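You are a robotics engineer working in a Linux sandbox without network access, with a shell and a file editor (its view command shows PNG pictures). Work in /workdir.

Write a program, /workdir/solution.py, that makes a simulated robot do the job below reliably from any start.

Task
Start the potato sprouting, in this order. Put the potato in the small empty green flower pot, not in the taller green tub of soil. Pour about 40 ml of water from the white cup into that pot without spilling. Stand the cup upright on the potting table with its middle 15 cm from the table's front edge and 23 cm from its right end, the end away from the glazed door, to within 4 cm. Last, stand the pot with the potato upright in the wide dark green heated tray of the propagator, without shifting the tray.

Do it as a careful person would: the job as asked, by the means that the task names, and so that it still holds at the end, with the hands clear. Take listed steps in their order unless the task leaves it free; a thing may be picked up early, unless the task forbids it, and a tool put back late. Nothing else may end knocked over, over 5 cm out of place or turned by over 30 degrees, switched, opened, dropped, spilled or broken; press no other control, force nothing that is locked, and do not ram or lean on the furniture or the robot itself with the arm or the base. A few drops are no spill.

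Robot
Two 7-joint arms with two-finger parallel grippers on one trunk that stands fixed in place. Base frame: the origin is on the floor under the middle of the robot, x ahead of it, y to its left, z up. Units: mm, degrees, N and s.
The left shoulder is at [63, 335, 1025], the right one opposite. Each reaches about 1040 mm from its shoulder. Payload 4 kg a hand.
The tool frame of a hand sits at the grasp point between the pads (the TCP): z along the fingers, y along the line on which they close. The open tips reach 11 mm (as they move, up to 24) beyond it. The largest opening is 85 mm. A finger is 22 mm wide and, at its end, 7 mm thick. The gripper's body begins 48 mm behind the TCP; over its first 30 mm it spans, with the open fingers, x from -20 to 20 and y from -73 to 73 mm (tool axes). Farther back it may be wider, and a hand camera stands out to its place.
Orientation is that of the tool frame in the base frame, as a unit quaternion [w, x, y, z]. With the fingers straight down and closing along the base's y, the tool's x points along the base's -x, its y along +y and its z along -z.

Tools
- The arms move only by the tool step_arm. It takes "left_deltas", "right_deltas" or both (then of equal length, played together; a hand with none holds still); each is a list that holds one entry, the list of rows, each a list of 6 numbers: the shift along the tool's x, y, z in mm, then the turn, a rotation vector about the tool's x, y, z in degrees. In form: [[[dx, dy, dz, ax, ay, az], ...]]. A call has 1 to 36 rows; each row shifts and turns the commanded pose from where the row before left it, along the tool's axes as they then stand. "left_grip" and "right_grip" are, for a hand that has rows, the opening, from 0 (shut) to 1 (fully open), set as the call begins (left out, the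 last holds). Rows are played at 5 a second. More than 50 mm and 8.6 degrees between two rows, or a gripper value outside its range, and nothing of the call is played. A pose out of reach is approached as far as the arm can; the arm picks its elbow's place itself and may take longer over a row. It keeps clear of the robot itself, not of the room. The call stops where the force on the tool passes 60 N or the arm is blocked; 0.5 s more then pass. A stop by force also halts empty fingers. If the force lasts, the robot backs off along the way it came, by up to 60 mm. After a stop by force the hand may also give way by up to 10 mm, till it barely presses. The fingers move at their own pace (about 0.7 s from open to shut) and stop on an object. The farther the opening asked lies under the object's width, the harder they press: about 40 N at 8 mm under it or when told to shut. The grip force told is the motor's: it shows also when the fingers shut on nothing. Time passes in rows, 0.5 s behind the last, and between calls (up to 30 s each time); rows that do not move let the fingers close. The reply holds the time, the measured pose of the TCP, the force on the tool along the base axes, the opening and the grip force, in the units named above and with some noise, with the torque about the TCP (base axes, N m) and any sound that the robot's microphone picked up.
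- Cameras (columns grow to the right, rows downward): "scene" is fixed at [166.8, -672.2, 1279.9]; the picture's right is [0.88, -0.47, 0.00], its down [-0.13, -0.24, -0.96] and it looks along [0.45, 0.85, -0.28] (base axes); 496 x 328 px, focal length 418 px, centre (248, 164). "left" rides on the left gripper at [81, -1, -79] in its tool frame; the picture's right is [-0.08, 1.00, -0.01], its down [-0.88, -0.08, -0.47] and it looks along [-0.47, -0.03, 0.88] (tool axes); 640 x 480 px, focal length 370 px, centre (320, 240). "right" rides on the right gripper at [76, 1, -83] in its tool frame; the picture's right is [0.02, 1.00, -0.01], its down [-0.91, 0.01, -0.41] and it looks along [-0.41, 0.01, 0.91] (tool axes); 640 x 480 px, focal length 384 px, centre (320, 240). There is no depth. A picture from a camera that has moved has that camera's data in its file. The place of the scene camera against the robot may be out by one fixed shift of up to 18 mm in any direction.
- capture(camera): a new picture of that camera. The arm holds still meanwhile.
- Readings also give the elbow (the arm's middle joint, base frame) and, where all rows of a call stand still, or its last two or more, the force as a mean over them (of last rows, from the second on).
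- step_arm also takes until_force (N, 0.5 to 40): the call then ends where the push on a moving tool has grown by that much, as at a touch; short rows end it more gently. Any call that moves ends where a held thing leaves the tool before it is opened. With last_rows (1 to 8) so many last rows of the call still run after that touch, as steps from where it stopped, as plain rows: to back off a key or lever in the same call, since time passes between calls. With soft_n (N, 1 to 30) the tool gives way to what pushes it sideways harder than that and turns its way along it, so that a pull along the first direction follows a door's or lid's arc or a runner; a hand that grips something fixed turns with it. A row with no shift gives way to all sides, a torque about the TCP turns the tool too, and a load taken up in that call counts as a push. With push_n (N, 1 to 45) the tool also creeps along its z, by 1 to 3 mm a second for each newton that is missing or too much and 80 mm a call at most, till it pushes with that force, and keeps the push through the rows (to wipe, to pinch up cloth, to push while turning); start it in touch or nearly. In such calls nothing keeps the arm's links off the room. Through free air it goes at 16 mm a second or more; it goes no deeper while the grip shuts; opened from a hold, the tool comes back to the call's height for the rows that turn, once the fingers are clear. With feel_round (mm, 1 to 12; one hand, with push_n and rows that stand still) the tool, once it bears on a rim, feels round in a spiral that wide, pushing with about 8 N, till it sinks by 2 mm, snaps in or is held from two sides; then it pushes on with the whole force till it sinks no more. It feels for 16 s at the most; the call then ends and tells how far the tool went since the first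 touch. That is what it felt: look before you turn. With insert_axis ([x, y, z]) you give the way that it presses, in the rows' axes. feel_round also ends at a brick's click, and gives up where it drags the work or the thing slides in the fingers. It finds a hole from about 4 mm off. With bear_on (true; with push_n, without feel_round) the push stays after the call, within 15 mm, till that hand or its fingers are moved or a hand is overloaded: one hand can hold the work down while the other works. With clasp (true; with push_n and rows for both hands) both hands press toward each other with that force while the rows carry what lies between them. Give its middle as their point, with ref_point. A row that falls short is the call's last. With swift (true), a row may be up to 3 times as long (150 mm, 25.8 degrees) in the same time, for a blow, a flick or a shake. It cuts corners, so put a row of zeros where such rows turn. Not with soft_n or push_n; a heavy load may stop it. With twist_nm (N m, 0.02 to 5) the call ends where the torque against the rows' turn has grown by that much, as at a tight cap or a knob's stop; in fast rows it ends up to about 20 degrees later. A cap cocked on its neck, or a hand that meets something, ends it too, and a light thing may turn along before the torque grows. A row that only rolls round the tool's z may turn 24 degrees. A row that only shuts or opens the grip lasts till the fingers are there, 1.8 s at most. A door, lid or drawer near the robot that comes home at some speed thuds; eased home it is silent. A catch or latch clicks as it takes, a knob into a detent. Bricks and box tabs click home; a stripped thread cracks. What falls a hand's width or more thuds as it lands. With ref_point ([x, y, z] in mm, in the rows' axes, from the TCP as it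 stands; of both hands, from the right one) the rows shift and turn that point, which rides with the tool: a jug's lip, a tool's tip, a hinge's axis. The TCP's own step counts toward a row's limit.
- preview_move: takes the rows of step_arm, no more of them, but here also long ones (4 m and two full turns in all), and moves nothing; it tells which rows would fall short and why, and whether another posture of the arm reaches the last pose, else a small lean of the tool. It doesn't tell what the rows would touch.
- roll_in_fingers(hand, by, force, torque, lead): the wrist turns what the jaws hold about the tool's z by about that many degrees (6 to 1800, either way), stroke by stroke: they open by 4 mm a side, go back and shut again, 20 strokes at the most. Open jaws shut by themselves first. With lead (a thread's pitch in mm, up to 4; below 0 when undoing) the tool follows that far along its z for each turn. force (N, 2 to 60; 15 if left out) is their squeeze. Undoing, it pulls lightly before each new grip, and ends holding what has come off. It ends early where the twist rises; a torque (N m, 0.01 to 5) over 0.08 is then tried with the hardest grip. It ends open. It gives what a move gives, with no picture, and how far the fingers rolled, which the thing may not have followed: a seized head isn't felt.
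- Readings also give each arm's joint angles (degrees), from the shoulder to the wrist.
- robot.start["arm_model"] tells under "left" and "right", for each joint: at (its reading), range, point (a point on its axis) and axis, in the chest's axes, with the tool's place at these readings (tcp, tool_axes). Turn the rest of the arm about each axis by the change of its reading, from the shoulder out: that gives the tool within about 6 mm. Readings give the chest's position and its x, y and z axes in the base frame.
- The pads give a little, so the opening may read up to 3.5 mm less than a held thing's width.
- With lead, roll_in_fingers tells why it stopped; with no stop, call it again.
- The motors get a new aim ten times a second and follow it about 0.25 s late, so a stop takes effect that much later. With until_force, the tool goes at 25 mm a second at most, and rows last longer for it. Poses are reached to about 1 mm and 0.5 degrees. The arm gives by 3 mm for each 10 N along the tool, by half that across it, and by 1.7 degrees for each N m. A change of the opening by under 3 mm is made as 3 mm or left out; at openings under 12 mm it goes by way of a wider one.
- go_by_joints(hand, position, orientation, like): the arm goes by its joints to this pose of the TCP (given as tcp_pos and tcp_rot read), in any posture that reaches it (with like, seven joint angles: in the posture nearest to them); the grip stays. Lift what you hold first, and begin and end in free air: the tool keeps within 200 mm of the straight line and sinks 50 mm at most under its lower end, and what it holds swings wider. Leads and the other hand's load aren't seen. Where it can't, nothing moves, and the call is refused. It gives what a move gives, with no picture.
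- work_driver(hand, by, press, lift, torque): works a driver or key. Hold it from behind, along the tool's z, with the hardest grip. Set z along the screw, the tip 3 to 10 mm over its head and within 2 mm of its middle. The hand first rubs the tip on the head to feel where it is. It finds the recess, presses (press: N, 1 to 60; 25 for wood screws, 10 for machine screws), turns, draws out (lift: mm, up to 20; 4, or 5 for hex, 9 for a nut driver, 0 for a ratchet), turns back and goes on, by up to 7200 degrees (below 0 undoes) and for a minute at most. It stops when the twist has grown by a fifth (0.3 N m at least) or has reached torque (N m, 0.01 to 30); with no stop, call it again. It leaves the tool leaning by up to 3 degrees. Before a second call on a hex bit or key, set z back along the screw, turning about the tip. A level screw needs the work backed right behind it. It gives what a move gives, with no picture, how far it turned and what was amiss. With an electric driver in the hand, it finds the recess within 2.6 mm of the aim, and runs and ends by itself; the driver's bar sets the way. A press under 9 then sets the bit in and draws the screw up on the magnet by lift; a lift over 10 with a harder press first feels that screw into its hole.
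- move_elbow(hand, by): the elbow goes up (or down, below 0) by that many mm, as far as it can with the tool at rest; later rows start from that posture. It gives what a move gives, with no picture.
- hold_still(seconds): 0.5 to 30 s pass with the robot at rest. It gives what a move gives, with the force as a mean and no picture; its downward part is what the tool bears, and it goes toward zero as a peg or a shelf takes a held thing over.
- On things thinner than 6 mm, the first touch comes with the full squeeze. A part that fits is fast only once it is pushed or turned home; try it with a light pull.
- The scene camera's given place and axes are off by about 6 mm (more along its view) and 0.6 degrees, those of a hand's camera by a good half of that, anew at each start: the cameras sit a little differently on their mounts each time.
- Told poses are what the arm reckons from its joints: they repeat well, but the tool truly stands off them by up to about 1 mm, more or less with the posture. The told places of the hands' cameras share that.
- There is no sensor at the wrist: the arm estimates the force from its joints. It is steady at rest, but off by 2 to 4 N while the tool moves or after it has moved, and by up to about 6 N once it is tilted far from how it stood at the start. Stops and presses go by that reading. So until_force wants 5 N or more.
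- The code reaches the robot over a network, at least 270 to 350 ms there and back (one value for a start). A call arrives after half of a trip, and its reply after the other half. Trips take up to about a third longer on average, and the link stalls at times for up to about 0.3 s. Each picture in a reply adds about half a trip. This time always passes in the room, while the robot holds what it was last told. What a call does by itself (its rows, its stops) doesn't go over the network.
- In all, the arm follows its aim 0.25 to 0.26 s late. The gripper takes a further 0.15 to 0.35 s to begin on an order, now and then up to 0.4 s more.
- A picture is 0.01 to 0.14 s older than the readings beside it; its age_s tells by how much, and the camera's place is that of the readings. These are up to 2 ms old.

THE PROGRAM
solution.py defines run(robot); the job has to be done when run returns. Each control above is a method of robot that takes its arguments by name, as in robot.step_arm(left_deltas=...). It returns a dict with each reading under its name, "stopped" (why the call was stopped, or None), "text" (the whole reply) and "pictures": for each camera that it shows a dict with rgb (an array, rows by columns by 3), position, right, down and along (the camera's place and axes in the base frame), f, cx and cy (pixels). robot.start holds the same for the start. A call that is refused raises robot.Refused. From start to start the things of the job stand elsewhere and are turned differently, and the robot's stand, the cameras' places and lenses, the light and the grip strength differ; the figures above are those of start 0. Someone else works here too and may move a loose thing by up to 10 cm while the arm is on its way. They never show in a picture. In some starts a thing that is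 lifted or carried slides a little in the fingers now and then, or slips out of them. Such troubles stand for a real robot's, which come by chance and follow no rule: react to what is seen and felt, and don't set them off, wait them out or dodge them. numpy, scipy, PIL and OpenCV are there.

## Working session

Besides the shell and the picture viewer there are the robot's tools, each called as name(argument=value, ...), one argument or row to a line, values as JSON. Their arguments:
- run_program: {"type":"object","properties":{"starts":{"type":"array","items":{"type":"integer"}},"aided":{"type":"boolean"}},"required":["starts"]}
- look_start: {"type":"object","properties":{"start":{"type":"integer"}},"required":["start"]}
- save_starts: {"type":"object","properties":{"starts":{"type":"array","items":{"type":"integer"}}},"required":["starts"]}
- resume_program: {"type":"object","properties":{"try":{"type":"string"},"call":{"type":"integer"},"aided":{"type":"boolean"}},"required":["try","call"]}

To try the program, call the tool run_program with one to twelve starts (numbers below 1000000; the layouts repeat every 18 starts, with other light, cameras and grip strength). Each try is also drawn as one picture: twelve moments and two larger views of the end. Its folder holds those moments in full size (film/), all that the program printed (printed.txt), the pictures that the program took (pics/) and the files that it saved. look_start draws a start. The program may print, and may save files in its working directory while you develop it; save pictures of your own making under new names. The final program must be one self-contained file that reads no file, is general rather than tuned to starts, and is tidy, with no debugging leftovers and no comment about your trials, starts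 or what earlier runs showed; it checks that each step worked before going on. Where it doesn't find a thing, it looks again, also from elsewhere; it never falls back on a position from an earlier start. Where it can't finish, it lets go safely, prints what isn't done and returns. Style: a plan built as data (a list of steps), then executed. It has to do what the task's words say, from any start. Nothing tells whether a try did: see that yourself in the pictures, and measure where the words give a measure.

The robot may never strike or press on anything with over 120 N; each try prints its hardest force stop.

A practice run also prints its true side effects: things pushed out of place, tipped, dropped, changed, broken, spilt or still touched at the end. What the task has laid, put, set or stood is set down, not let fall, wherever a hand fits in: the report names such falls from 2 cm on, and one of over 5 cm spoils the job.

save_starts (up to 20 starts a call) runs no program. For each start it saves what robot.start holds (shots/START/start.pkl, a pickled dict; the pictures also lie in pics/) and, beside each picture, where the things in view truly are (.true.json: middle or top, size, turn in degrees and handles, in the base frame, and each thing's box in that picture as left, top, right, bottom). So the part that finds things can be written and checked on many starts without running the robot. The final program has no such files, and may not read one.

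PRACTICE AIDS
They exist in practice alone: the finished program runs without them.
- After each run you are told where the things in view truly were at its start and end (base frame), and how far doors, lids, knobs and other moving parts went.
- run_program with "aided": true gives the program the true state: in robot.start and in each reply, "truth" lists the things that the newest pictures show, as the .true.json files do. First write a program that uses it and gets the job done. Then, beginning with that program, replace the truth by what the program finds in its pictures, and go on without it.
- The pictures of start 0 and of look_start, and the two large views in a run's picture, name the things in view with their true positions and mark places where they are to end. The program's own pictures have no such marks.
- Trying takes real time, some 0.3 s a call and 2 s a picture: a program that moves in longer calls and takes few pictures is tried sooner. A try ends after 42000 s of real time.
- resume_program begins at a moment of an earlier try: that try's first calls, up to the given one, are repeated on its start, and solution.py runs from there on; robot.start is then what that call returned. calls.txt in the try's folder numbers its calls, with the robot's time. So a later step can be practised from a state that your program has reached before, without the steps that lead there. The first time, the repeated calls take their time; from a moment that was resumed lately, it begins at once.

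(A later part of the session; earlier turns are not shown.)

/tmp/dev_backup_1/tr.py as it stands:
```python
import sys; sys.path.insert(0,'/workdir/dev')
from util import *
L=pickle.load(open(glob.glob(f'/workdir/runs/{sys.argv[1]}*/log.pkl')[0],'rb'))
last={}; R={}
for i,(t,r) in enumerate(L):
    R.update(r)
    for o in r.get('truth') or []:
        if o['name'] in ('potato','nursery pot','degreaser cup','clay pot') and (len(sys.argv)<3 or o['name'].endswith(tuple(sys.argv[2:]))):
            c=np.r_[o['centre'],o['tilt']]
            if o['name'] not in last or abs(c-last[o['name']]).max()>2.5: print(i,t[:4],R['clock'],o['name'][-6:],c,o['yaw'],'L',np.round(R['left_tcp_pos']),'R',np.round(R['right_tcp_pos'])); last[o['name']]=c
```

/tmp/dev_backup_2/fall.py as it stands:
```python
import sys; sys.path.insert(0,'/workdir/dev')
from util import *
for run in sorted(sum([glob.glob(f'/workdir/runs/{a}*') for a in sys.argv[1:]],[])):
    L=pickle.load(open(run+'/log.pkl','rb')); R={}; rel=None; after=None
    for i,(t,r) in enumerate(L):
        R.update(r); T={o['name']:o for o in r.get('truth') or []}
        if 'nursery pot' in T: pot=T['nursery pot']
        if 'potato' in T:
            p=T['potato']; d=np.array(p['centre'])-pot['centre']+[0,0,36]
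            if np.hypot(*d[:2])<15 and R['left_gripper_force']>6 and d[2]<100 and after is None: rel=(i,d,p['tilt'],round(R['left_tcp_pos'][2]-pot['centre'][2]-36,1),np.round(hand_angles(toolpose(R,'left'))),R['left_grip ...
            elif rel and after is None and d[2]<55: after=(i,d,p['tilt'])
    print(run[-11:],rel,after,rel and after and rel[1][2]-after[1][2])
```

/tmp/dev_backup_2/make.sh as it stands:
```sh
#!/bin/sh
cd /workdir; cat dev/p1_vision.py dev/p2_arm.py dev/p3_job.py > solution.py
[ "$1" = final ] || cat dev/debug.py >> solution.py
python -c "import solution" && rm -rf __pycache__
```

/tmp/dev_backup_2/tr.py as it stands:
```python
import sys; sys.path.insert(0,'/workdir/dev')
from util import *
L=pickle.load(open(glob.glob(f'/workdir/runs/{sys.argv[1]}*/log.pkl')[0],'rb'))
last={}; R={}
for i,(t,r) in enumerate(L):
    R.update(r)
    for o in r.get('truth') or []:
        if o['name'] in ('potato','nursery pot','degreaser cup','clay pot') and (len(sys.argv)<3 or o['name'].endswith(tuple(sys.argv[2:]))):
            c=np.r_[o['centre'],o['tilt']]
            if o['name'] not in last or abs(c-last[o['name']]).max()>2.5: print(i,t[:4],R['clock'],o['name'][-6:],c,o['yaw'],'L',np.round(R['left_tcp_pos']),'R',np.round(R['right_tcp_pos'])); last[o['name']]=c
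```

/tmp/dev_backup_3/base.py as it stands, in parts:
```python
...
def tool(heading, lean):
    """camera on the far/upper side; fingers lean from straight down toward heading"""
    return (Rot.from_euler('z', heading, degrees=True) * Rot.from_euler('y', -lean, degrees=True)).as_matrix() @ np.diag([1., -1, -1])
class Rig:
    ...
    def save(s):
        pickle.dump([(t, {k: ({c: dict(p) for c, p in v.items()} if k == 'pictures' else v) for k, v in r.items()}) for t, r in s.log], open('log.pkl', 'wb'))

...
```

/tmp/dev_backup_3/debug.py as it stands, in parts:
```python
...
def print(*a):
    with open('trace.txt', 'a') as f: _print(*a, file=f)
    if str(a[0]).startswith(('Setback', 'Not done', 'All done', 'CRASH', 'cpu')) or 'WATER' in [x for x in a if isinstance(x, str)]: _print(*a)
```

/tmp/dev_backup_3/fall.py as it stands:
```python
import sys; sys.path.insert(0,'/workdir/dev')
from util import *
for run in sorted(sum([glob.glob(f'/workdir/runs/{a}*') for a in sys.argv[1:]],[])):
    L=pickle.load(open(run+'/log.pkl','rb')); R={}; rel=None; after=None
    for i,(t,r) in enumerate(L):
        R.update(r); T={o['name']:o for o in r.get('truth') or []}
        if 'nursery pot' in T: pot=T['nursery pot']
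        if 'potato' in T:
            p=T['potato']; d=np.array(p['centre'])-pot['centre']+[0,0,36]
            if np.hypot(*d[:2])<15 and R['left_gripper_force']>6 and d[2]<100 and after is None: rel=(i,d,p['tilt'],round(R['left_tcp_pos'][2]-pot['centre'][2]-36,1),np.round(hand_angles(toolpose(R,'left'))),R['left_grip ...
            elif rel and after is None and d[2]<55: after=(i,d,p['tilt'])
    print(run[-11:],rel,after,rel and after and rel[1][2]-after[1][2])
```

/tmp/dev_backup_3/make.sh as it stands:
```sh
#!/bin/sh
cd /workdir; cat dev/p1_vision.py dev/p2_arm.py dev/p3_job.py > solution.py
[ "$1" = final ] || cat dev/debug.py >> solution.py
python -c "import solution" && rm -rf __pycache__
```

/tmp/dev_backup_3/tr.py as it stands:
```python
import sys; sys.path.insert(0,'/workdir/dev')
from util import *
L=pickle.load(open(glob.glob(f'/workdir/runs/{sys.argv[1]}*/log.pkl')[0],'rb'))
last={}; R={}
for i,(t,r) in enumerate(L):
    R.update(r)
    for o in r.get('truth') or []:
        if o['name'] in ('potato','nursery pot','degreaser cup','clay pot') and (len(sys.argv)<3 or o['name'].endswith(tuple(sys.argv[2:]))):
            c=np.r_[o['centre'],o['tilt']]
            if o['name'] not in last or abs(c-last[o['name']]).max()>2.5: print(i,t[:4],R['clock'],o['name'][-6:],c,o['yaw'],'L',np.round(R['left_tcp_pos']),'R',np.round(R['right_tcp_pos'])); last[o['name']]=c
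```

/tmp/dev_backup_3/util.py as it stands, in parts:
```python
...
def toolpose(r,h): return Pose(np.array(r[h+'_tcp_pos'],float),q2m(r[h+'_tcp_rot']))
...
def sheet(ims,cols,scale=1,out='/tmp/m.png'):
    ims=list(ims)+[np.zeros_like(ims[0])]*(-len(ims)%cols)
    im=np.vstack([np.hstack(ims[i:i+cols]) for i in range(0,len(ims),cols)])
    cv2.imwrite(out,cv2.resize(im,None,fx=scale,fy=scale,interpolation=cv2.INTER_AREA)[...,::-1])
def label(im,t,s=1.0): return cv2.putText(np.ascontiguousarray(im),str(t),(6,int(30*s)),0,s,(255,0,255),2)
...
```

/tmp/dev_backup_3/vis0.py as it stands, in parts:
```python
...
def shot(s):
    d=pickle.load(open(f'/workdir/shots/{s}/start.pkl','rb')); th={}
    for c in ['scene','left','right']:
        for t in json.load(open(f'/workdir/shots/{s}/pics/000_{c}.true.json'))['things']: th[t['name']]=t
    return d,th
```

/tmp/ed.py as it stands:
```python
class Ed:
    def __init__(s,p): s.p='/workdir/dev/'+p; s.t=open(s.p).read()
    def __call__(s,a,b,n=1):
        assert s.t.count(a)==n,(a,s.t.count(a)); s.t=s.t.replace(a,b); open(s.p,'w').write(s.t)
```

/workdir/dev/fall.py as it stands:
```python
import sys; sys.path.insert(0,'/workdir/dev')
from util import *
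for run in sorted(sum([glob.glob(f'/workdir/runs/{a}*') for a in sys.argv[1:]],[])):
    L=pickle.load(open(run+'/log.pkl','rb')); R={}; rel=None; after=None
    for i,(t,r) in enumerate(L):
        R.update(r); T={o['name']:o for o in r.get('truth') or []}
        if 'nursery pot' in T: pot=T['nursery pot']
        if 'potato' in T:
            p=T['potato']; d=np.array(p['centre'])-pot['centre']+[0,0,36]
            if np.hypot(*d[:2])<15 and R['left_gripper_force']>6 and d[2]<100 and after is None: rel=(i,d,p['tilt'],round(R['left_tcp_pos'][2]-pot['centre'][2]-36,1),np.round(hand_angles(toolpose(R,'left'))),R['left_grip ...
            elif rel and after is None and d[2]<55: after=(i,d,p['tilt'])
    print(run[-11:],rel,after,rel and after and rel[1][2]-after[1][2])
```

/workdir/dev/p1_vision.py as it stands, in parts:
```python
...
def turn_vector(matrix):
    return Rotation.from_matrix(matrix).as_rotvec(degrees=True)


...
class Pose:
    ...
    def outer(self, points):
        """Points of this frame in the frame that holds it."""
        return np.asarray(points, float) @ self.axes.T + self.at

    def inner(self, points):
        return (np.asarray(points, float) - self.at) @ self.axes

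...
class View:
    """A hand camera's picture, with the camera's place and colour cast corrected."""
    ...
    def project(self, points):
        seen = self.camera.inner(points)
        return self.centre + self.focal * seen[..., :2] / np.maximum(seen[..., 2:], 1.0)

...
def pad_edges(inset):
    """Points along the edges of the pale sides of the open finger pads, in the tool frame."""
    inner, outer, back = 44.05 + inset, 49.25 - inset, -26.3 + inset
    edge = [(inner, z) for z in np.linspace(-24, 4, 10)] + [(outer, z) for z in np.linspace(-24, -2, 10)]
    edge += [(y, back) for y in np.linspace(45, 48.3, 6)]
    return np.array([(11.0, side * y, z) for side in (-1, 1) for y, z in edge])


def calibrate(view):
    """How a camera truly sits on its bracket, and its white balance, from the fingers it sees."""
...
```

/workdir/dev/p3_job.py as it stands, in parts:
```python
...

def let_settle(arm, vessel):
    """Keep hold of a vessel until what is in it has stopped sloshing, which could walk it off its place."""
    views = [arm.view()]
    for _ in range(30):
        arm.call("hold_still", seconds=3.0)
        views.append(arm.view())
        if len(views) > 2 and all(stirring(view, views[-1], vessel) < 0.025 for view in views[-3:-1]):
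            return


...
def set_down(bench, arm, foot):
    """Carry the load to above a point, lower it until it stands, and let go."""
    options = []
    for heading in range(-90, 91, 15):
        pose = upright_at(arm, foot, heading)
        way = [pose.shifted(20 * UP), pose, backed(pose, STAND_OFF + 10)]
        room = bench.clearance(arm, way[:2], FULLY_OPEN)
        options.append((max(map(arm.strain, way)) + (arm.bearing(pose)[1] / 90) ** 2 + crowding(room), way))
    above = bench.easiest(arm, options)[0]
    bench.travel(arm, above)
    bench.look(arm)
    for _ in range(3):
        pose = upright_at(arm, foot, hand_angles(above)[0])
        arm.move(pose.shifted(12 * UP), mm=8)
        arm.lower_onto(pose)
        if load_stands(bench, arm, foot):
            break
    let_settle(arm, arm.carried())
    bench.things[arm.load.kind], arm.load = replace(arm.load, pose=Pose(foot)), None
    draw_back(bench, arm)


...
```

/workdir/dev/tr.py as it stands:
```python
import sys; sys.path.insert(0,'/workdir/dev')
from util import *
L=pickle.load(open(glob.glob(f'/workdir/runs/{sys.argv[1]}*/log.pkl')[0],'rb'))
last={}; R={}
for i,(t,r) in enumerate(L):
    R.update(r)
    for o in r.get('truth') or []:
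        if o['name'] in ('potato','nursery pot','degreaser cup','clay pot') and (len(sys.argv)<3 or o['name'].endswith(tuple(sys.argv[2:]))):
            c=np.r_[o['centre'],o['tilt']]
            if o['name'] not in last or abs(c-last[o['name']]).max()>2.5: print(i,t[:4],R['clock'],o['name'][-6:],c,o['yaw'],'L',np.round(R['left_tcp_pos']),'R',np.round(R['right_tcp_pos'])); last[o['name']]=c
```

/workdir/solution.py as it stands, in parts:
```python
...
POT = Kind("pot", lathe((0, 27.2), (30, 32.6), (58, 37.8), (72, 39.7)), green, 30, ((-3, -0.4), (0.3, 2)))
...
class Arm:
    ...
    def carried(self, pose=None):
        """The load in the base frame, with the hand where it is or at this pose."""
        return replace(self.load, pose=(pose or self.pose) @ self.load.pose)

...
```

```bash
cd /workdir; python - <<'E'
import sys; sys.path.insert(0,'/tmp')
from ed import Ed
rep=Ed('p3_job.py')
rep('''    let_settle(arm, arm.carried())
''','''    if arm.load.kind is POT:
        let_settle(arm, arm.carried())
''')
rep('''def let_settle(arm, vessel):
    """Keep hold of a vessel until what is in it has stopped sloshing, which could walk it off its place."""''','''def let_settle(arm, pot):
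    """Keep hold of the pot until what is in it has stopped sloshing, which could walk it off its place."""''')
rep('views[-1], vessel)','views[-1], pot)')
E
sh dev/make.sh; echo 'del PLAN[6:]' >> solution.py
```

```text
(no output)
```

run_program(
  starts=[22,205,242,215,245,28,235,239,210,212],
  aided=true,
)

```text
start 22: the program ran to its end; ended at 109 s after 63 calls; force stops 0; side effects: nursery pot is still touched; degreaser cup is still touched; picture: runs/042_start22/film.png
truly, at the start (base frame, mm): potato middle [514.0, 247.0, 928.0], turned -114.0 degrees; nursery pot middle [506.0, 30.0, 940.0], turned 141.0 degrees; degreaser cup middle [515.0, -138.0, 940.0], turned -93.0 degrees; potting table top top [521.0, -18.0, 904.0], turned -93.0 degrees; propagator tray top [761.0, -31.0, 908.0], turned -93.0 degrees; grow light switch middle [710.0, -159.0, 1247.0], turned to -14.0 degrees (shut -14.0, open 14.0); clay pot middle [577.0, 353.0, 958.0], turned -125.0 degrees; propagator heat dial middle [645.0, 75.0, 930.0], turned to 0.0 degrees (shut 0.0, open 180.0)
truly, at the end (base frame, mm): potato middle [507.0, 32.0, 936.0], turned 144.0 degrees; nursery pot middle [510.0, 30.0, 940.0], turned 143.0 degrees; degreaser cup middle [461.0, 112.0, 1036.0], turned -138.0 degrees; potting table top top [521.0, -18.0, 904.0], turned -93.0 degrees; propagator tray top [761.0, -31.0, 908.0], turned -93.0 degrees; propagator heat dial middle [645.0, 75.0, 930.0], turned to 0.0 degrees (shut 0.0, open 180.0); clay pot middle [577.0, 353.0, 958.0], turned -125.0 degrees; heated propagator middle [771.0, -32.0, 1082.0], turned -93.0 degrees; grow light switch middle [710.0, -159.0, 1247.0], turned to -14.0 degrees (shut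 -14.0, open 14.0); tub of potting soil middle [798.0, 350.0, 964.0], turned -111.0 degrees
truly, parts that move: grow light switch turns from -14 (shut) to 14 (open) degrees: -14 at the start, -14 to -14 on the way, -14 at the end; propagator heat dial turns from 0 (shut) to 180 (open) degrees: 0 at the start, 0 to 0 on the way, 0 at the end; key safe door turns from 0 (shut) to 110 (open) degrees: 0 at the start, 0 to 0 on the way, 0 at the end
cpu 9 #63 t109 water [] z [903.2]

start 205: the program ran to its end; ended at 110 s after 63 calls; force stops 0; side effects: nursery pot is still touched; degreaser cup is still touched; picture: runs/042_start205/film.png
truly, at the start (base frame, mm): potato middle [443.0, 206.0, 924.0], turned -25.0 degrees; nursery pot middle [449.0, 77.0, 937.0], turned -94.0 degrees; degreaser cup middle [425.0, -69.0, 936.0], turned 129.0 degrees; potting table top top [446.0, 47.0, 901.0], turned -94.0 degrees; propagator tray top [686.0, 29.0, 905.0], turned -94.0 degrees; grow light switch middle [632.0, -97.0, 1243.0], turned to -14.0 degrees (shut -14.0, open 14.0); propagator heat dial middle [572.0, 138.0, 927.0], turned to 0.0 degrees (shut 0.0, open 180.0); clay pot middle [494.0, 421.0, 955.0], turned -81.0 degrees; heated propagator middle [696.0, 28.0, 1078.0], turned -94.0 degrees
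truly, at the end (base frame, mm): potato middle [450.0, 80.0, 932.0], turned -59.0 degrees; nursery pot middle [450.0, 79.0, 937.0], turned -94.0 degrees; degreaser cup middle [408.0, 164.0, 1032.0], turned 65.0 degrees; potting table top top [446.0, 47.0, 901.0], turned -94.0 degrees; propagator tray top [686.0, 29.0, 905.0], turned -94.0 degrees; propagator heat dial middle [572.0, 138.0, 927.0], turned to 0.0 degrees (shut 0.0, open 180.0); clay pot middle [494.0, 421.0, 955.0], turned -81.0 degrees; heated propagator middle [696.0, 28.0, 1078.0], turned -94.0 degrees; grow light switch middle [632.0, -97.0, 1243.0], turned to -14.0 degrees (shut -14.0, open 14.0); tub of potting soil middle [726.0, 408.0, 961.0], turned -89.0 degrees
truly, parts that move: grow light switch turns from -14 (shut) to 14 (open) degrees: -14 at the start, -14 to -14 on the way, -14 at the end; propagator heat dial turns from 0 (shut) to 180 (open) degrees: 0 at the start, 0 to 0 on the way, 0 at the end; chervil drawer slides from 0 (shut) to 115 (open) mm: 0 at the start, 0 to 0 on the way, 0 at the end; cress drawer slides from 0 (shut) to 115 (open) mm: 0 at the start, 0 to 0 on the way, 0 at the end; poppy drawer slides from 0 (shut) to 115 (open) mm: 0 at the start, 0 to 0 on the way, 0 at the end; leek drawer slides from 0 (shut) to 115 (open) mm: 0 at the start, 0 to 0 on the way, 0 at the end; key safe door turns from 0 (shut) to 110 (open) degrees: 0 at the start, 0 to 0 on the way, 0 at the end
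cpu 8 #63 t109 water [] z [898.8]

start 242: the program ran to its end; ended at 112 s after 63 calls; force stops 0; side effects: nursery pot is still touched; degreaser cup is still touched; picture: runs/042_start242/film.png
truly, at the start (base frame, mm): potato middle [375.0, 259.0, 914.0], turned 101.0 degrees; nursery pot middle [419.0, 107.0, 926.0], turned 138.0 degrees; degreaser cup middle [461.0, -68.0, 926.0], turned 59.0 degrees; potting table top top [431.0, 68.0, 891.0], turned -87.0 degrees; propagator tray top [671.0, 78.0, 894.0], turned -87.0 degrees; grow light switch middle [633.0, -53.0, 1233.0], turned to -14.0 degrees (shut -14.0, open 14.0); propagator heat dial middle [545.0, 173.0, 916.0], turned to 0.0 degrees (shut 0.0, open 180.0); clay pot middle [450.0, 438.0, 944.0], turned -93.0 degrees; heated propagator middle [681.0, 79.0, 1068.0], turned -87.0 degrees
truly, at the end (base frame, mm): potato middle [418.0, 103.0, 924.0], turned 171.0 degrees; nursery pot middle [421.0, 104.0, 926.0], turned 138.0 degrees; degreaser cup middle [374.0, 187.0, 1023.0], turned -1.0 degrees; potting table top top [431.0, 68.0, 891.0], turned -87.0 degrees; propagator tray top [671.0, 78.0, 894.0], turned -87.0 degrees; propagator heat dial middle [545.0, 173.0, 916.0], turned to 0.0 degrees (shut 0.0, open 180.0); clay pot middle [450.0, 438.0, 944.0], turned -93.0 degrees; heated propagator middle [681.0, 79.0, 1068.0], turned -87.0 degrees; grow light switch middle [633.0, -53.0, 1233.0], turned to -14.0 degrees (shut -14.0, open 14.0); tub of potting soil middle [672.0, 471.0, 951.0], turned -128.0 degrees
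truly, parts that move: grow light switch turns from -14 (shut) to 14 (open) degrees: -14 at the start, -14 to -14 on the way, -14 at the end; propagator heat dial turns from 0 (shut) to 180 (open) degrees: 0 at the start, 0 to 0 on the way, 0 at the end; key safe door turns from 0 (shut) to 110 (open) degrees: 0 at the start, 0 to 0 on the way, 0 at the end
cpu 9 #63 t111 water [] z [888.8]

start 215: the program ran to its end; ended at 156 s after 94 calls; force stops 0; side effects: nursery pot is still touched; degreaser cup is still touched; picture: runs/042_start215/film.png
truly, at the start (base frame, mm): potato middle [502.0, 297.0, 928.0], turned 46.0 degrees; nursery pot middle [494.0, 63.0, 940.0], turned 102.0 degrees; degreaser cup middle [526.0, -88.0, 939.0], turned 66.0 degrees; potting table top top [492.0, 50.0, 904.0], turned -89.0 degrees; propagator tray top [732.0, 55.0, 908.0], turned -89.0 degrees; grow light switch middle [691.0, -76.0, 1246.0], turned to -14.0 degrees (shut -14.0, open 14.0); propagator heat dial middle [608.0, 153.0, 930.0], turned to 0.0 degrees (shut 0.0, open 180.0); clay pot middle [519.0, 428.0, 958.0], turned -142.0 degrees; heated propagator middle [742.0, 55.0, 1082.0], turned -89.0 degrees
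truly, at the end (base frame, mm): potato middle [478.0, 54.0, 935.0], turned -64.0 degrees; nursery pot middle [478.0, 54.0, 940.0], turned 83.0 degrees; degreaser cup middle [440.0, 138.0, 1036.0], turned 10.0 degrees; propagator heat dial middle [608.0, 153.0, 930.0], turned to 0.0 degrees (shut 0.0, open 180.0); clay pot middle [519.0, 428.0, 958.0], turned -142.0 degrees; heated propagator middle [742.0, 55.0, 1082.0], turned -89.0 degrees; tub of potting soil middle [743.0, 425.0, 964.0], turned -121.0 degrees
truly, parts that move: grow light switch turns from -14 (shut) to 14 (open) degrees: -14 at the start, -14 to -14 on the way, -14 at the end; propagator heat dial turns from 0 (shut) to 180 (open) degrees: 0 at the start, 0 to 0 on the way, 0 at the end; chervil drawer slides from 0 (shut) to 115 (open) mm: 0 at the start, 0 to 0 on the way, 0 at the end; cress drawer slides from 0 (shut) to 115 (open) mm: 0 at the start, 0 to 0 on the way, 0 at the end
Setback: the right arm has no clear way there.
cpu 10 #94 t156 water [] z [910.3]

start 245: the program ran to its end; ended at 112 s after 62 calls; force stops 0; side effects: nursery pot is still touched; degreaser cup is still touched; picture: runs/042_start245/film.png
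truly, at the start (base frame, mm): potato middle [417.0, 239.0, 913.0], turned 162.0 degrees; nursery pot middle [480.0, 71.0, 926.0], turned 89.0 degrees; degreaser cup middle [496.0, -104.0, 925.0], turned -157.0 degrees; potting table top top [470.0, 36.0, 890.0], turned -92.0 degrees; propagator tray top [710.0, 26.0, 894.0], turned -92.0 degrees; grow light switch middle [661.0, -102.0, 1232.0], turned to -14.0 degrees (shut -14.0, open 14.0); clay pot middle [508.0, 422.0, 944.0], turned -64.0 degrees; propagator heat dial middle [592.0, 131.0, 916.0], turned to 0.0 degrees (shut 0.0, open 180.0); heated propagator middle [720.0, 26.0, 1067.0], turned -92.0 degrees
truly, at the end (base frame, mm): potato middle [474.0, 75.0, 921.0], turned 126.0 degrees; nursery pot middle [476.0, 73.0, 926.0], turned 80.0 degrees; degreaser cup middle [435.0, 158.0, 1022.0], turned 154.0 degrees; potting table top top [470.0, 36.0, 890.0], turned -92.0 degrees; propagator tray top [710.0, 26.0, 894.0], turned -92.0 degrees; propagator heat dial middle [592.0, 131.0, 916.0], turned to 0.0 degrees (shut 0.0, open 180.0); clay pot middle [508.0, 422.0, 944.0], turned -64.0 degrees; heated propagator middle [720.0, 26.0, 1067.0], turned -92.0 degrees; grow light switch middle [661.0, -102.0, 1232.0], turned to -14.0 degrees (shut -14.0, open 14.0); tub of potting soil middle [758.0, 400.0, 950.0], turned -67.0 degrees
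truly, parts that move: grow light switch turns from -14 (shut) to 14 (open) degrees: -14 at the start, -14 to -14 on the way, -14 at the end; propagator heat dial turns from 0 (shut) to 180 (open) degrees: 0 at the start, 0 to 0 on the way, 0 at the end; key safe door turns from 0 (shut) to 110 (open) degrees: 0 at the start, 0 to 0 on the way, 0 at the end
cpu 9 #62 t111 water [] z [889.3]

start 28: the program ran to its end; ended at 119 s after 73 calls; force stops 0; side effects: nursery pot is still touched; degreaser cup is still touched; picture: runs/042_start28/film.png
truly, at the start (base frame, mm): potato middle [517.0, 204.0, 922.0], turned 165.0 degrees; nursery pot middle [480.0, 94.0, 935.0], turned -86.0 degrees; degreaser cup middle [519.0, -45.0, 934.0], turned -109.0 degrees; potting table top top [482.0, 64.0, 899.0], turned -86.0 degrees; propagator tray top [722.0, 81.0, 903.0], turned -86.0 degrees; grow light switch middle [688.0, -52.0, 1241.0], turned to -14.0 degrees (shut -14.0, open 14.0); propagator heat dial middle [593.0, 172.0, 925.0], turned to 0.0 degrees (shut 0.0, open 180.0); clay pot middle [491.0, 435.0, 953.0], turned -67.0 degrees; heated propagator middle [732.0, 81.0, 1076.0], turned -86.0 degrees
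truly, at the end (base frame, mm): potato middle [476.0, 92.0, 931.0], turned 154.0 degrees; nursery pot middle [478.0, 91.0, 935.0], turned -87.0 degrees; degreaser cup middle [424.0, 167.0, 1030.0], turned -178.0 degrees; potting table top top [482.0, 64.0, 899.0], turned -86.0 degrees; propagator tray top [722.0, 81.0, 903.0], turned -86.0 degrees; propagator heat dial middle [593.0, 172.0, 925.0], turned to 0.0 degrees (shut 0.0, open 180.0); clay pot middle [491.0, 435.0, 953.0], turned -67.0 degrees; heated propagator middle [732.0, 81.0, 1076.0], turned -86.0 degrees; grow light switch middle [688.0, -52.0, 1241.0], turned to -14.0 degrees (shut -14.0, open 14.0); tub of potting soil middle [726.0, 460.0, 959.0], turned -65.0 degrees
truly, parts that move: grow light switch turns from -14 (shut) to 14 (open) degrees: -14 at the start, -14 to -14 on the way, -14 at the end; propagator heat dial turns from 0 (shut) to 180 (open) degrees: 0 at the start, 0 to 0 on the way, 0 at the end; key safe door turns from 0 (shut) to 110 (open) degrees: 0 at the start, 0 to 0 on the way, 0 at the end
Setback: the potato is not in front of the fingers.
cpu 10 #73 t118 water [] z [896.4]

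start 235: the program ran to its end; ended at 105 s after 62 calls; force stops 0; side effects: nursery pot is still touched; degreaser cup is still touched; picture: runs/042_start235/film.png
truly, at the start (base frame, mm): potato middle [514.0, 216.0, 924.0], turned 77.0 degrees; nursery pot middle [460.0, 93.0, 936.0], turned 21.0 degrees; degreaser cup middle [505.0, -65.0, 936.0], turned -55.0 degrees; potting table top top [474.0, 53.0, 900.0], turned -86.0 degrees; propagator tray top [713.0, 68.0, 904.0], turned -86.0 degrees; grow light switch middle [678.0, -65.0, 1243.0], turned to -14.0 degrees (shut -14.0, open 14.0); propagator heat dial middle [585.0, 160.0, 926.0], turned to 0.0 degrees (shut 0.0, open 180.0); clay pot middle [489.0, 442.0, 954.0], turned -75.0 degrees; heated propagator middle [723.0, 68.0, 1078.0], turned -86.0 degrees
truly, at the end (base frame, mm): potato middle [467.0, 99.0, 933.0], turned 133.0 degrees; nursery pot middle [468.0, 97.0, 936.0], turned 17.0 degrees; degreaser cup middle [413.0, 177.0, 1034.0], turned -111.0 degrees; propagator tray top [713.0, 68.0, 904.0], turned -86.0 degrees; propagator heat dial middle [585.0, 160.0, 926.0], turned to 0.0 degrees (shut 0.0, open 180.0); clay pot middle [489.0, 442.0, 954.0], turned -75.0 degrees; heated propagator middle [723.0, 68.0, 1078.0], turned -86.0 degrees; grow light switch middle [678.0, -65.0, 1243.0], turned to -14.0 degrees (shut -14.0, open 14.0); tub of potting soil middle [705.0, 446.0, 961.0], turned -60.0 degrees
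truly, parts that move: grow light switch turns from -14 (shut) to 14 (open) degrees: -14 at the start, -14 to -14 on the way, -14 at the end; propagator heat dial turns from 0 (shut) to 180 (open) degrees: 0 at the start, 0 to 0 on the way, 0 at the end; chervil drawer slides from 0 (shut) to 115 (open) mm: 0 at the start, 0 to 0 on the way, 0 at the end; cress drawer slides from 0 (shut) to 115 (open) mm: 0 at the start, 0 to 0 on the way, 0 at the end
cpu 9 #62 t105 water [] z [899.0]

start 239: the program ran to its end; ended at 110 s after 63 calls; force stops 0; side effects: nursery pot is still touched; degreaser cup is still touched; picture: runs/042_start239/film.png
truly, at the start (base frame, mm): potato middle [432.0, 265.0, 927.0], turned 0.0 degrees; nursery pot middle [497.0, 87.0, 939.0], turned 154.0 degrees; degreaser cup middle [494.0, -44.0, 938.0], turned -88.0 degrees; potting table top top [489.0, 76.0, 903.0], turned -88.0 degrees; propagator tray top [729.0, 85.0, 907.0], turned -88.0 degrees; grow light switch middle [691.0, -47.0, 1245.0], turned to -14.0 degrees (shut -14.0, open 14.0); propagator heat dial middle [604.0, 180.0, 929.0], turned to 0.0 degrees (shut 0.0, open 180.0); clay pot middle [514.0, 446.0, 957.0], turned -146.0 degrees; heated propagator middle [739.0, 85.0, 1081.0], turned -88.0 degrees
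truly, at the end (base frame, mm): potato middle [496.0, 88.0, 936.0], turned -29.0 degrees; nursery pot middle [496.0, 87.0, 939.0], turned 157.0 degrees; degreaser cup middle [436.0, 161.0, 1036.0], turned -154.0 degrees; propagator tray top [729.0, 85.0, 907.0], turned -88.0 degrees; propagator heat dial middle [604.0, 180.0, 929.0], turned to 0.0 degrees (shut 0.0, open 180.0); clay pot middle [514.0, 446.0, 957.0], turned -146.0 degrees; heated propagator middle [739.0, 85.0, 1081.0], turned -88.0 degrees; grow light switch middle [691.0, -47.0, 1245.0], turned to -14.0 degrees (shut -14.0, open 14.0); tub of potting soil middle [730.0, 469.0, 963.0], turned -91.0 degrees; garden rag middle [743.0, -290.0, 905.0], its own corners [[652.0, -253.0, 904.0], [653.0, -254.0, 906.0], [830.0, -250.0, 906.0], [831.0, -248.0, 904.0]], 57% lying open
truly, parts that move: grow light switch turns from -14 (shut) to 14 (open) degrees: -14 at the start, -14 to -14 on the way, -14 at the end; propagator heat dial turns from 0 (shut) to 180 (open) degrees: 0 at the start, 0 to 0 on the way, 0 at the end; key safe door turns from 0 (shut) to 110 (open) degrees: 0 at the start, 0 to 0 on the way, 0 at the end
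cpu 9 #63 t110 water [] z [902.8]

start 210: the program ran to its end; ended at 108 s after 62 calls; force stops 0; side effects: nursery pot is still touched; degreaser cup is still touched; picture: runs/042_start210/film.png
truly, at the start (base frame, mm): potato middle [514.0, 138.0, 926.0], turned -97.0 degrees; nursery pot middle [452.0, 57.0, 939.0], turned -97.0 degrees; degreaser cup middle [441.0, -94.0, 938.0], turned -133.0 degrees; potting table top top [448.0, 27.0, 903.0], turned -97.0 degrees; propagator tray top [687.0, -2.0, 907.0], turned -97.0 degrees; grow light switch middle [628.0, -126.0, 1245.0], turned to -14.0 degrees (shut -14.0, open 14.0); propagator heat dial middle [578.0, 112.0, 929.0], turned to 0.0 degrees (shut 0.0, open 180.0); heated propagator middle [697.0, -3.0, 1080.0], turned -97.0 degrees; clay pot middle [520.0, 409.0, 957.0], turned -65.0 degrees
truly, at the end (base frame, mm): potato middle [453.0, 67.0, 934.0], turned -59.0 degrees; nursery pot middle [453.0, 66.0, 939.0], turned -95.0 degrees; degreaser cup middle [418.0, 154.0, 1035.0], turned 159.0 degrees; propagator tray top [687.0, -2.0, 907.0], turned -97.0 degrees; propagator heat dial middle [578.0, 112.0, 929.0], turned to 0.0 degrees (shut 0.0, open 180.0); clay pot middle [520.0, 409.0, 957.0], turned -65.0 degrees; heated propagator middle [697.0, -3.0, 1080.0], turned -97.0 degrees; grow light switch middle [628.0, -126.0, 1245.0], turned to -14.0 degrees (shut -14.0, open 14.0); tub of potting soil middle [746.0, 370.0, 963.0], turned -94.0 degrees
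truly, parts that move: grow light switch turns from -14 (shut) to 14 (open) degrees: -14 at the start, -14 to -14 on the way, -14 at the end; propagator heat dial turns from 0 (shut) to 180 (open) degrees: 0 at the start, 0 to 0 on the way, 0 at the end; chervil drawer slides from 0 (shut) to 115 (open) mm: 0 at the start, 0 to 0 on the way, 0 at the end; poppy drawer slides from 0 (shut) to 115 (open) mm: 0 at the start, 0 to 0 on the way, 0 at the end; leek drawer slides from 0 (shut) to 115 (open) mm: 0 at the start, 0 to 0 on the way, 0 at the end; key safe door turns from 0 (shut) to 110 (open) degrees: 0 at the start, 0 to 0 on the way, 0 at the end
cpu 9 #62 t108 water [] z [900.5]

start 212: the program ran to its end; ended at 104 s after 62 calls; force stops 0; side effects: nursery pot is still touched; degreaser cup is still touched; picture: runs/042_start212/film.png
truly, at the start (base frame, mm): potato middle [452.0, 319.0, 918.0], turned 164.0 degrees; nursery pot middle [510.0, 91.0, 930.0], turned -86.0 degrees; degreaser cup middle [519.0, -58.0, 929.0], turned -86.0 degrees; potting table top top [511.0, 61.0, 894.0], turned -86.0 degrees; propagator tray top [751.0, 77.0, 898.0], turned -86.0 degrees; grow light switch middle [716.0, -56.0, 1236.0], turned to -14.0 degrees (shut -14.0, open 14.0); clay pot middle [508.0, 442.0, 948.0], turned -53.0 degrees; propagator heat dial middle [623.0, 169.0, 920.0], turned to 0.0 degrees (shut 0.0, open 180.0)
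truly, at the end (base frame, mm): potato middle [509.0, 91.0, 927.0], turned 129.0 degrees; nursery pot middle [510.0, 89.0, 930.0], turned -85.0 degrees; degreaser cup middle [459.0, 169.0, 1027.0], turned -144.0 degrees; propagator tray top [751.0, 77.0, 898.0], turned -86.0 degrees; propagator heat dial middle [623.0, 169.0, 920.0], turned to 0.0 degrees (shut 0.0, open 180.0); clay pot middle [508.0, 442.0, 948.0], turned -53.0 degrees; heated propagator middle [761.0, 77.0, 1072.0], turned -86.0 degrees; grow light switch middle [716.0, -56.0, 1236.0], turned to -14.0 degrees (shut -14.0, open 14.0); tub of potting soil middle [742.0, 450.0, 954.0], turned -126.0 degrees
truly, parts that move: grow light switch turns from -14 (shut) to 14 (open) degrees: -14 at the start, -14 to -14 on the way, -14 at the end; propagator heat dial turns from 0 (shut) to 180 (open) degrees: 0 at the start, 0 to 0 on the way, 0 at the end; key safe door turns from 0 (shut) to 110 (open) degrees: 0 at the start, 0 to 0 on the way, 0 at the end
cpu 9 #62 t104 water [] z [892.6]
```

```bash
cd /workdir; cut -c1-150 runs/042_start215/trace.txt | sed -n 1,200p | grep -v ' load ' | head -120; python dev/fall.py 042
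```

```text
#0 t0 == view_corner
#1 t6 at right [470.0, -410.0, 1220.0] [0.0, 15.0] J [11, 4, 28, 72, -6, 90, 16] E 1444
#1 t6 at right [470.0, -410.0, 1220.0] [-0.0, 15.0] J [11, 4, 28, 72, -6, 90, 16] E 1444
#2 t6 corner ([409.7, -450.6, 900.0], 1.0)
#2 t6 at right [470.0, -410.0, 1220.0] [0.0, 15.0] J [11, 4, 28, 72, -6, 90, 16] E 1444
Done: find the table's front right corner
#2 t6 == measure_height
#3 t13 at left [400.0, 60.0, 1200.0] [0.0, 37.0] J [32, 0, -28, 89, 33, 73, -65] E 1446
#4 t13 see pot ([488.7, 65.6, 900.0], 1.032, 0.99, 53)
#5 t16 at left [459.0, 84.0, 1050.0] [-32.0, 25.0] J [7, 8, -27, 104, 6, 44, -4] E 1442
#6 t16 see pot ([489.4, 66.3, 900.0], 1.043, 0.99, 63)
#7 t18 at left [486.0, 127.0, 1050.0] [-32.0, 25.0] J [1, 8, -25, 104, 0, 44, 8] E 1442
#9 t20 at left [432.0, 42.0, 1050.0] [-32.0, 25.0] J [15, 8, -28, 104, 12, 45, -16] E 1442
#10 t20 corner ([414.1, -451.5, 910.3], 1.5)
Done: measure the table's height
#10 t20 == survey
#11 t23 at left [480.0, 200.0, 1210.0] [18.0, 37.0] J [14, 0, -23, 88, 31, 72, -60] E 1446
#13 t26 at left [480.0, -50.0, 1210.0] [18.0, 37.0] J [48, 30, -28, 51, 51, 98, -81] E 1392
    pot [489.3, 66.3, 910.3] 0 1.004 0.99
    potato [494.1, 297.6, 910.3] 45 1.022 0.99
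    cup [518.7, -87.3, 910.3] 0 1.013 1.0
    tray [723.7, 56.0, 910.3] 1 0.998 0.87
    clay pot [512.6, 428.3, 910.3] 0 1.004 1.0
    tub [736.2, 423.8, 910.3] 0 0.995 1.0
Done: find the things on the table
#14 t26 == take
#17 t36 at left [462.0, 265.0, 1024.0] [45.0, 27.0] J [11, 10, -20, 108, 34, 61, -92] E 1440
#18 t36 see potato ([497.0, 294.8, 910.3], 1.021, 1.0, 21)
#20 t38 see potato ([497.1, 294.5, 910.3], 1.021, 1.0, 22)
#22 t40 see potato ([497.2, 294.4, 910.3], 1.017, 1.0, 22)
#24 t43 see potato ([496.6, 294.0, 910.3], 1.013, 1.0, 20)
#26 t46 == put_in_pot
#28 t53 at left [490.0, 66.0, 1055.0] [-30.0, 0.0] J [10, 32, -39, 68, 19, 86, -16] E 1383
#29 t53 see pot ([492.8, 64.2, 910.3], 1.01, 0.82, 40)
#32 t58 see pot ([492.5, 63.9, 910.3], 1.01, 1.0, 28)
#36 t67 at left [463.0, 83.0, 1060.0] [-32.0, 25.0] J [-7, 10, -45, 102, 12, 47, -10] E 1440
#37 t67 see potato None
#37 t67 see cup ([520.2, -83.5, 910.3], 1.009, 1.0, 36)
#37 t67 see pot ([490.4, 65.8, 910.3], 1.003, 1.0, 60)
Done: put the potato in the pot
#38 t67 == take
#41 t74 at left [454.0, -66.0, 1002.0] [-15.0, 50.0] J [63, 21, -1, 113, 79, 36, -113] E 1419
#42 t74 see cup ([517.8, -85.1, 910.3], 1.0, 1.0, 72)
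#44 t77 see cup ([518.4, -85.6, 910.3], 0.996, 1.0, 67)
#46 t79 see cup ([518.9, -86.0, 910.3], 0.993, 1.0, 71)
#48 t82 see cup ([519.6, -85.2, 910.3], 0.987, 1.0, 71)
#50 t84 == bring_cup
#51 t91 at left [434.0, 152.0, 1048.0] [-71.0, 50.0] J [-62, 61, -110, 120, 47, 42, 11] E 1232
#52 t91 see pot ([491.8, 70.1, 910.3], 0.989, 1.0, 60)
Done: bring the cup to the pot
#52 t91 == make_room
#52 t91 == steady
#55 t99 at right [516.0, -14.0, 971.0] [106.0, 80.0] J [8, 55, 10, 87, -78, 97, 144] E 1266
#56 t99 see pot ([496.7, 56.9, 910.3], 0.96, 0.98, 45)
Setback: the right arm has no clear way there.
#58 t104 == make_room
#61 t109 at right [467.0, 5.0, 1019.0] [60.0, 42.0] J [49, 13, 27, 115, -62, 32, 84] E 1435
#62 t109 see pot ([493.9, 60.9, 910.3], 0.973, 0.94, 82)
#64 t112 see pot ([494.4, 61.7, 910.3], 0.966, 1.0, 75)
#66 t114 see pot ([495.1, 63.0, 910.3], 0.96, 1.0, 68)
#68 t117 see pot ([494.8, 63.5, 910.3], 0.952, 1.0, 63)
#72 t122 at right [474.0, 48.0, 981.0] [45.0, 42.0] J [60, 18, 25, 117, -69, 12, 70] E 1425
   #75 ["stopped in row 11 (right hand): the force on the tool changed by as much as was asked; the commanded pose now lies on the row's line, as far 
#75 t126 touch at 0.3
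#84 t142 == steady
#87 t148 at right [503.0, -31.0, 969.0] [106.0, 80.0] J [7, 54, 11, 90, -77, 98, 147] E 1273
#88 t148 see pot ([480.4, 46.9, 910.3], 0.959, 1.0, 50)
#90 t150 see pot ([480.3, 47.5, 910.3], 0.958, 0.99, 44)
#92 t153 see pot ([479.8, 49.1, 910.3], 0.956, 0.84, 32)
#94 t156 see pot ([479.4, 49.9, 910.3], 0.95, 0.77, 25)
Done: steady the pot
cpu 10 #94 t156 water [] z [910.3]
42_start205 (32, array([ 1.,  0., 72.]), 18, 20.1, array([-30.,  -5.]), 52.8) (33, array([ 2.,  1., 32.]), 54) 40.0
42_start210 (32, array([ 2., -1., 73.]), 27, 19.7, array([-30.,   0.]), 52.4) (33, array([-1.,  0., 31.]), 44) 42.0
42_start212 (32, array([ 1.,  0., 68.]), 17, 20.7, array([-30.,  -0.]), 52.1) (33, array([-1.,  1., 33.]), 61) 35.0
42_start215 (32, array([ 1.,  0., 73.]), 25, 29.6, array([-30.,  -0.]), 48.8) (33, array([-1.,  0., 32.]), 50) 41.0
042_start22 (32, array([-1., -1., 73.]), 29, 21.5, array([-30.,   0.]), 51.3) (33, array([-2.,  1., 34.]), 44) 39.0
42_start235 (32, array([-1.,  1., 72.]), 24, 22.4, array([-30.,  -5.]), 49.0) (33, array([ 0.,  2., 33.]), 84) 39.0
42_start239 (32, array([ 2.,  1., 71.]), 13, 21.3, array([-30.,   0.]), 51.6) (33, array([-1.,  1., 32.]), 61) 39.0
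42_start242 (32, array([ 1.,  1., 70.]), 21, 21.9, array([-30.,  -5.]), 52.0) (33, array([-3., -1., 33.]), 82) 37.0
42_start245 (32, array([ 1., -1., 73.]), 17, 21.4, array([-30.,   0.]), 52.1) (33, array([-1.,  3., 31.]), 38) 42.0
042_start28 (43, array([ 1.,  0., 73.]), 45, 20.1, array([-30.,   0.]), 49.9) (44, array([-1.,  2., 31.]), 47) 42.0
```

```bash
cd /workdir; grep -B6 -A6 Setback runs/042_start28/trace.txt | cut -c1-150; python dev/tr.py 042_start28 potato | head -5
```

```text
Done: find the things on the table
#14 t26 == take
#17 t36 at left [483.0, 233.0, 1010.0] [-43.0, 27.0] J [-59, 22, -76, 112, 11, 39, 25] E 1418
#18 t36 see pot ([479.8, 93.6, 896.4], 1.009, 0.98, 53)
#18 t36 see potato ([518.0, 203.5, 896.4], 1.027, 1.0, 39)
#20 t38 see potato None
Setback: the potato is not in front of the fingers.
#23 t45 at left [450.0, 111.0, 1046.0] [-30.0, 25.0] J [-27, 10, -64, 107, 16, 44, -13] E 1440
#24 t45 see potato ([544.7, 255.2, 896.4], 1.002, 1.0, 31)
#24 t45 see cup ([517.9, -45.5, 896.4], 1.014, 0.97, 35)
#24 t45 see pot ([479.9, 93.4, 896.4], 1.009, 0.99, 67)
#25 t45 == take
#28 t51 at left [501.0, 267.0, 1009.0] [-15.0, 27.0] J [-48, 11, -59, 114, 12, 33, -2] E 1439
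0 star 0.0 potato [517. 204. 922.   3.] 165.0 L [ 340.  160. 1182.] R [ 353. -130. 1181.]
19 step 38.2 potato [545. 256. 921.  38.] 169.0 L [498. 222. 974.] R [ 470. -410. 1220.]
36 step 61.3 potato [545. 255. 942.  38.] 169.0 L [537. 258. 959.] R [ 470. -410. 1220.]
39 step 66.9 potato [ 480.   94. 1022.   45.] 155.0 L [ 480.   94. 1041.] R [ 470. -410. 1220.]
41 step 69.4 potato [481.  94. 984.  45.] 155.0 L [ 481.   94. 1003.] R [ 470. -410. 1220.]
```

```bash
cd /workdir; cat > /tmp/d.py <<'E'
import sys; sys.path.insert(0,'/workdir/dev')
from util import *
import os
ims=[]
for s in (215,22,259,0):
    d,th=shot(s); h='left'
    a=(d['pictures'][h],toolpose(d,h),d[h+'_gripper_width']); m,g=calibrate(View(*a)); v=View(*a,m,g)
    print(s,m.at,turn_vector(m.axes),g,v.focal,v.tool.inner(v.camera.at))
    px=v.project(v.tool.outer(pad_edges(0)))
    for half in (px[:26],px[26:]):
        c=half.mean(0).round().astype(int)-70
        im=cv2.resize(np.clip(v.rgb,0,255).astype('uint8')[c[1]:c[1]+140,c[0]:c[0]+140],None,fx=3,fy=3,interpolation=cv2.INTER_CUBIC)
        for u in half: cv2.circle(im,tuple((((u-c+.5)*3-.5)*16).round().astype(int).tolist()),16,(255,0,255),-1,cv2.LINE_AA,4)
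        ims.append(label(im,s))
sheet(ims,4,.9)
M=[]
for s in sorted(int(s) for s in os.listdir('/workdir/shots')):
    d,th=shot(s)
    for h in ('left','right'):
        m,g=calibrate(View(d['pictures'][h],toolpose(d,h),d[h+'_gripper_width'])); M.append(np.r_[s,h=='right',m.at,turn_vector(m.axes)[2]])
M=np.array(M); np.save('/tmp/mounts.npy',M); print(M[:,2:].mean(0),M[:,2:].std(0)); print(M[np.argsort(-np.linalg.norm(M[:,2:5],axis=1))[:10]])
E
python /tmp/d.py
```

```text
215 [-0.78  1.88 -5.46] [0.   0.   0.01] [0.96 1.01 1.03] 371.1 [ 83.43  -2.92 -83.96]
22 [-0.7   0.6  -5.31] [ 0.    0.   -0.32] [0.96 0.98 1.07] 337.4 [ 80.74   1.67 -86.49]
259 [2.42 1.5  2.19] [ 0.    0.   -0.27] [0.99 0.98 1.04] 320.0 [ 82.36   3.29 -81.88]
0 [ 1.96 -0.55  3.64] [0.   0.   0.27] [1.   1.03 0.98] 369.9 [ 79.96   0.75 -74.69]Traceback (most recent call last):
  File "/tmp/d.py", line 15, in <module>
    sheet(ims,4,.9)
    ~~~~~^^^^^^^^^^
  File "/workdir/dev/util.py", line 34, in sheet
    im=np.vstack([np.hstack(ims[i:i+cols]) for i in range(0,len(ims),cols)])
                  ~~~~~~~~~^^^^^^^^^^^^^^^
    return _nx.concatenate(arrs, 1, dtype=dtype, casting=casting)
           ~~~~~~~~~~~~~~~^^^^^^^^^^^^^^^^^^^^^^^^^^^^^^^^^^^^^^^
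ValueError: all the input array dimensions except for the concatenation axis must match exactly, but along dimension 0, the array at index 0 has size 342 and the array at index 1 has size 420
```

View /tmp/m.png

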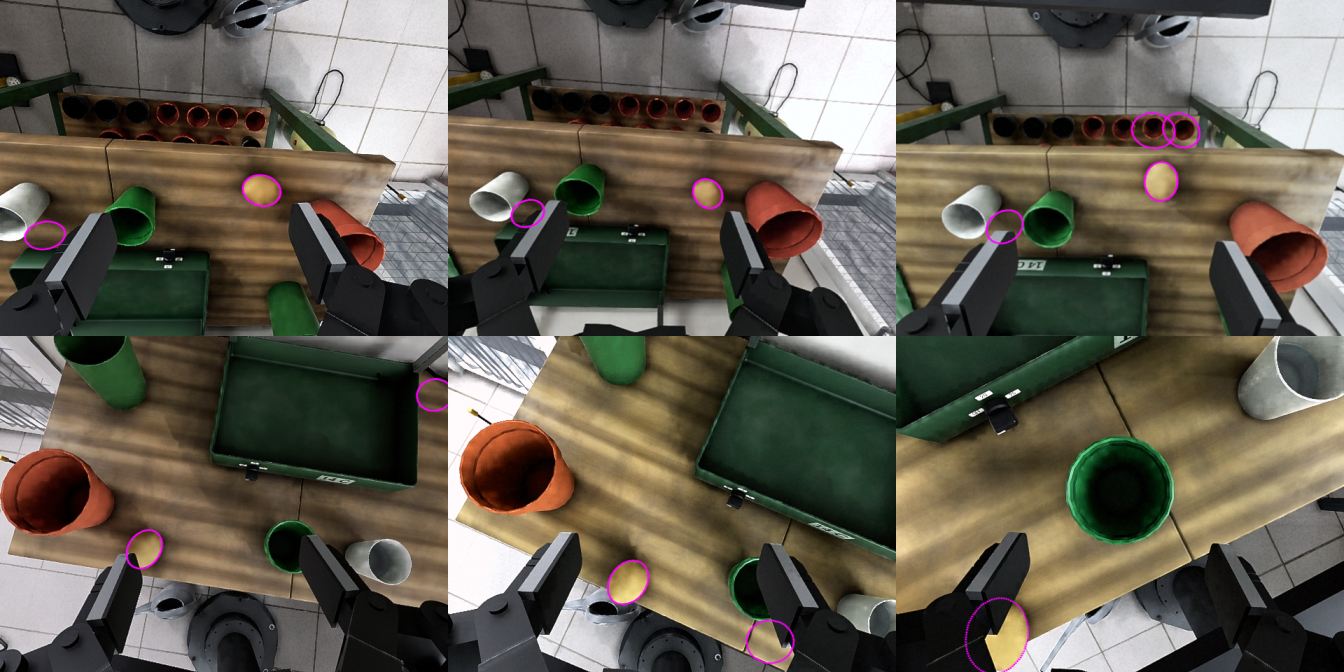

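```bash
cd /workdir; sed -i "s/im=cv2.resize(np.clip(v.rgb,0,255).astype('uint8')\[/im=cv2.resize(np.pad(np.clip(v.rgb,0,255).astype('uint8'),((0,140),(0,140),(0,0)))[/" /tmp/d.py; python /tmp/d.py
```

```text
215 [-0.78  1.88 -5.46] [0.   0.   0.01] [0.96 1.01 1.03] 371.1 [ 83.43  -2.92 -83.96]
22 [-0.7   0.6  -5.31] [ 0.    0.   -0.32] [0.96 0.98 1.07] 337.4 [ 80.74   1.67 -86.49]
259 [2.42 1.5  2.19] [ 0.    0.   -0.27] [0.99 0.98 1.04] 320.0 [ 82.36   3.29 -81.88]
0 [ 1.96 -0.55  3.64] [0.   0.   0.27] [1.   1.03 0.98] 369.9 [ 79.96   0.75 -74.69]
[-0.41  0.34 -0.05  0.  ] [2.33 2.08 4.12 0.23]
[[  8.     0.    -3.28   3.28 -12.14  -0.06]
 [ 10.     0.    -3.28   1.15   9.82  -0.52]
 [205.     0.    -1.14   1.83  10.02  -0.34]
 [ 17.     0.    -0.99   0.41 -10.17  -0.48]
 [ 14.     1.     0.49   2.13  -9.62   0.22]
 [233.     0.     0.83  -0.89  -9.46   0.25]
 [213.     1.     0.94   3.74   8.6    0.16]
 [  3.     1.    -0.98   0.31   8.92   0.23]
 [ 19.     0.    -3.61   0.05   8.21  -0.34]
 [240.     0.     3.38  -0.69   7.97  -0.32]]
```

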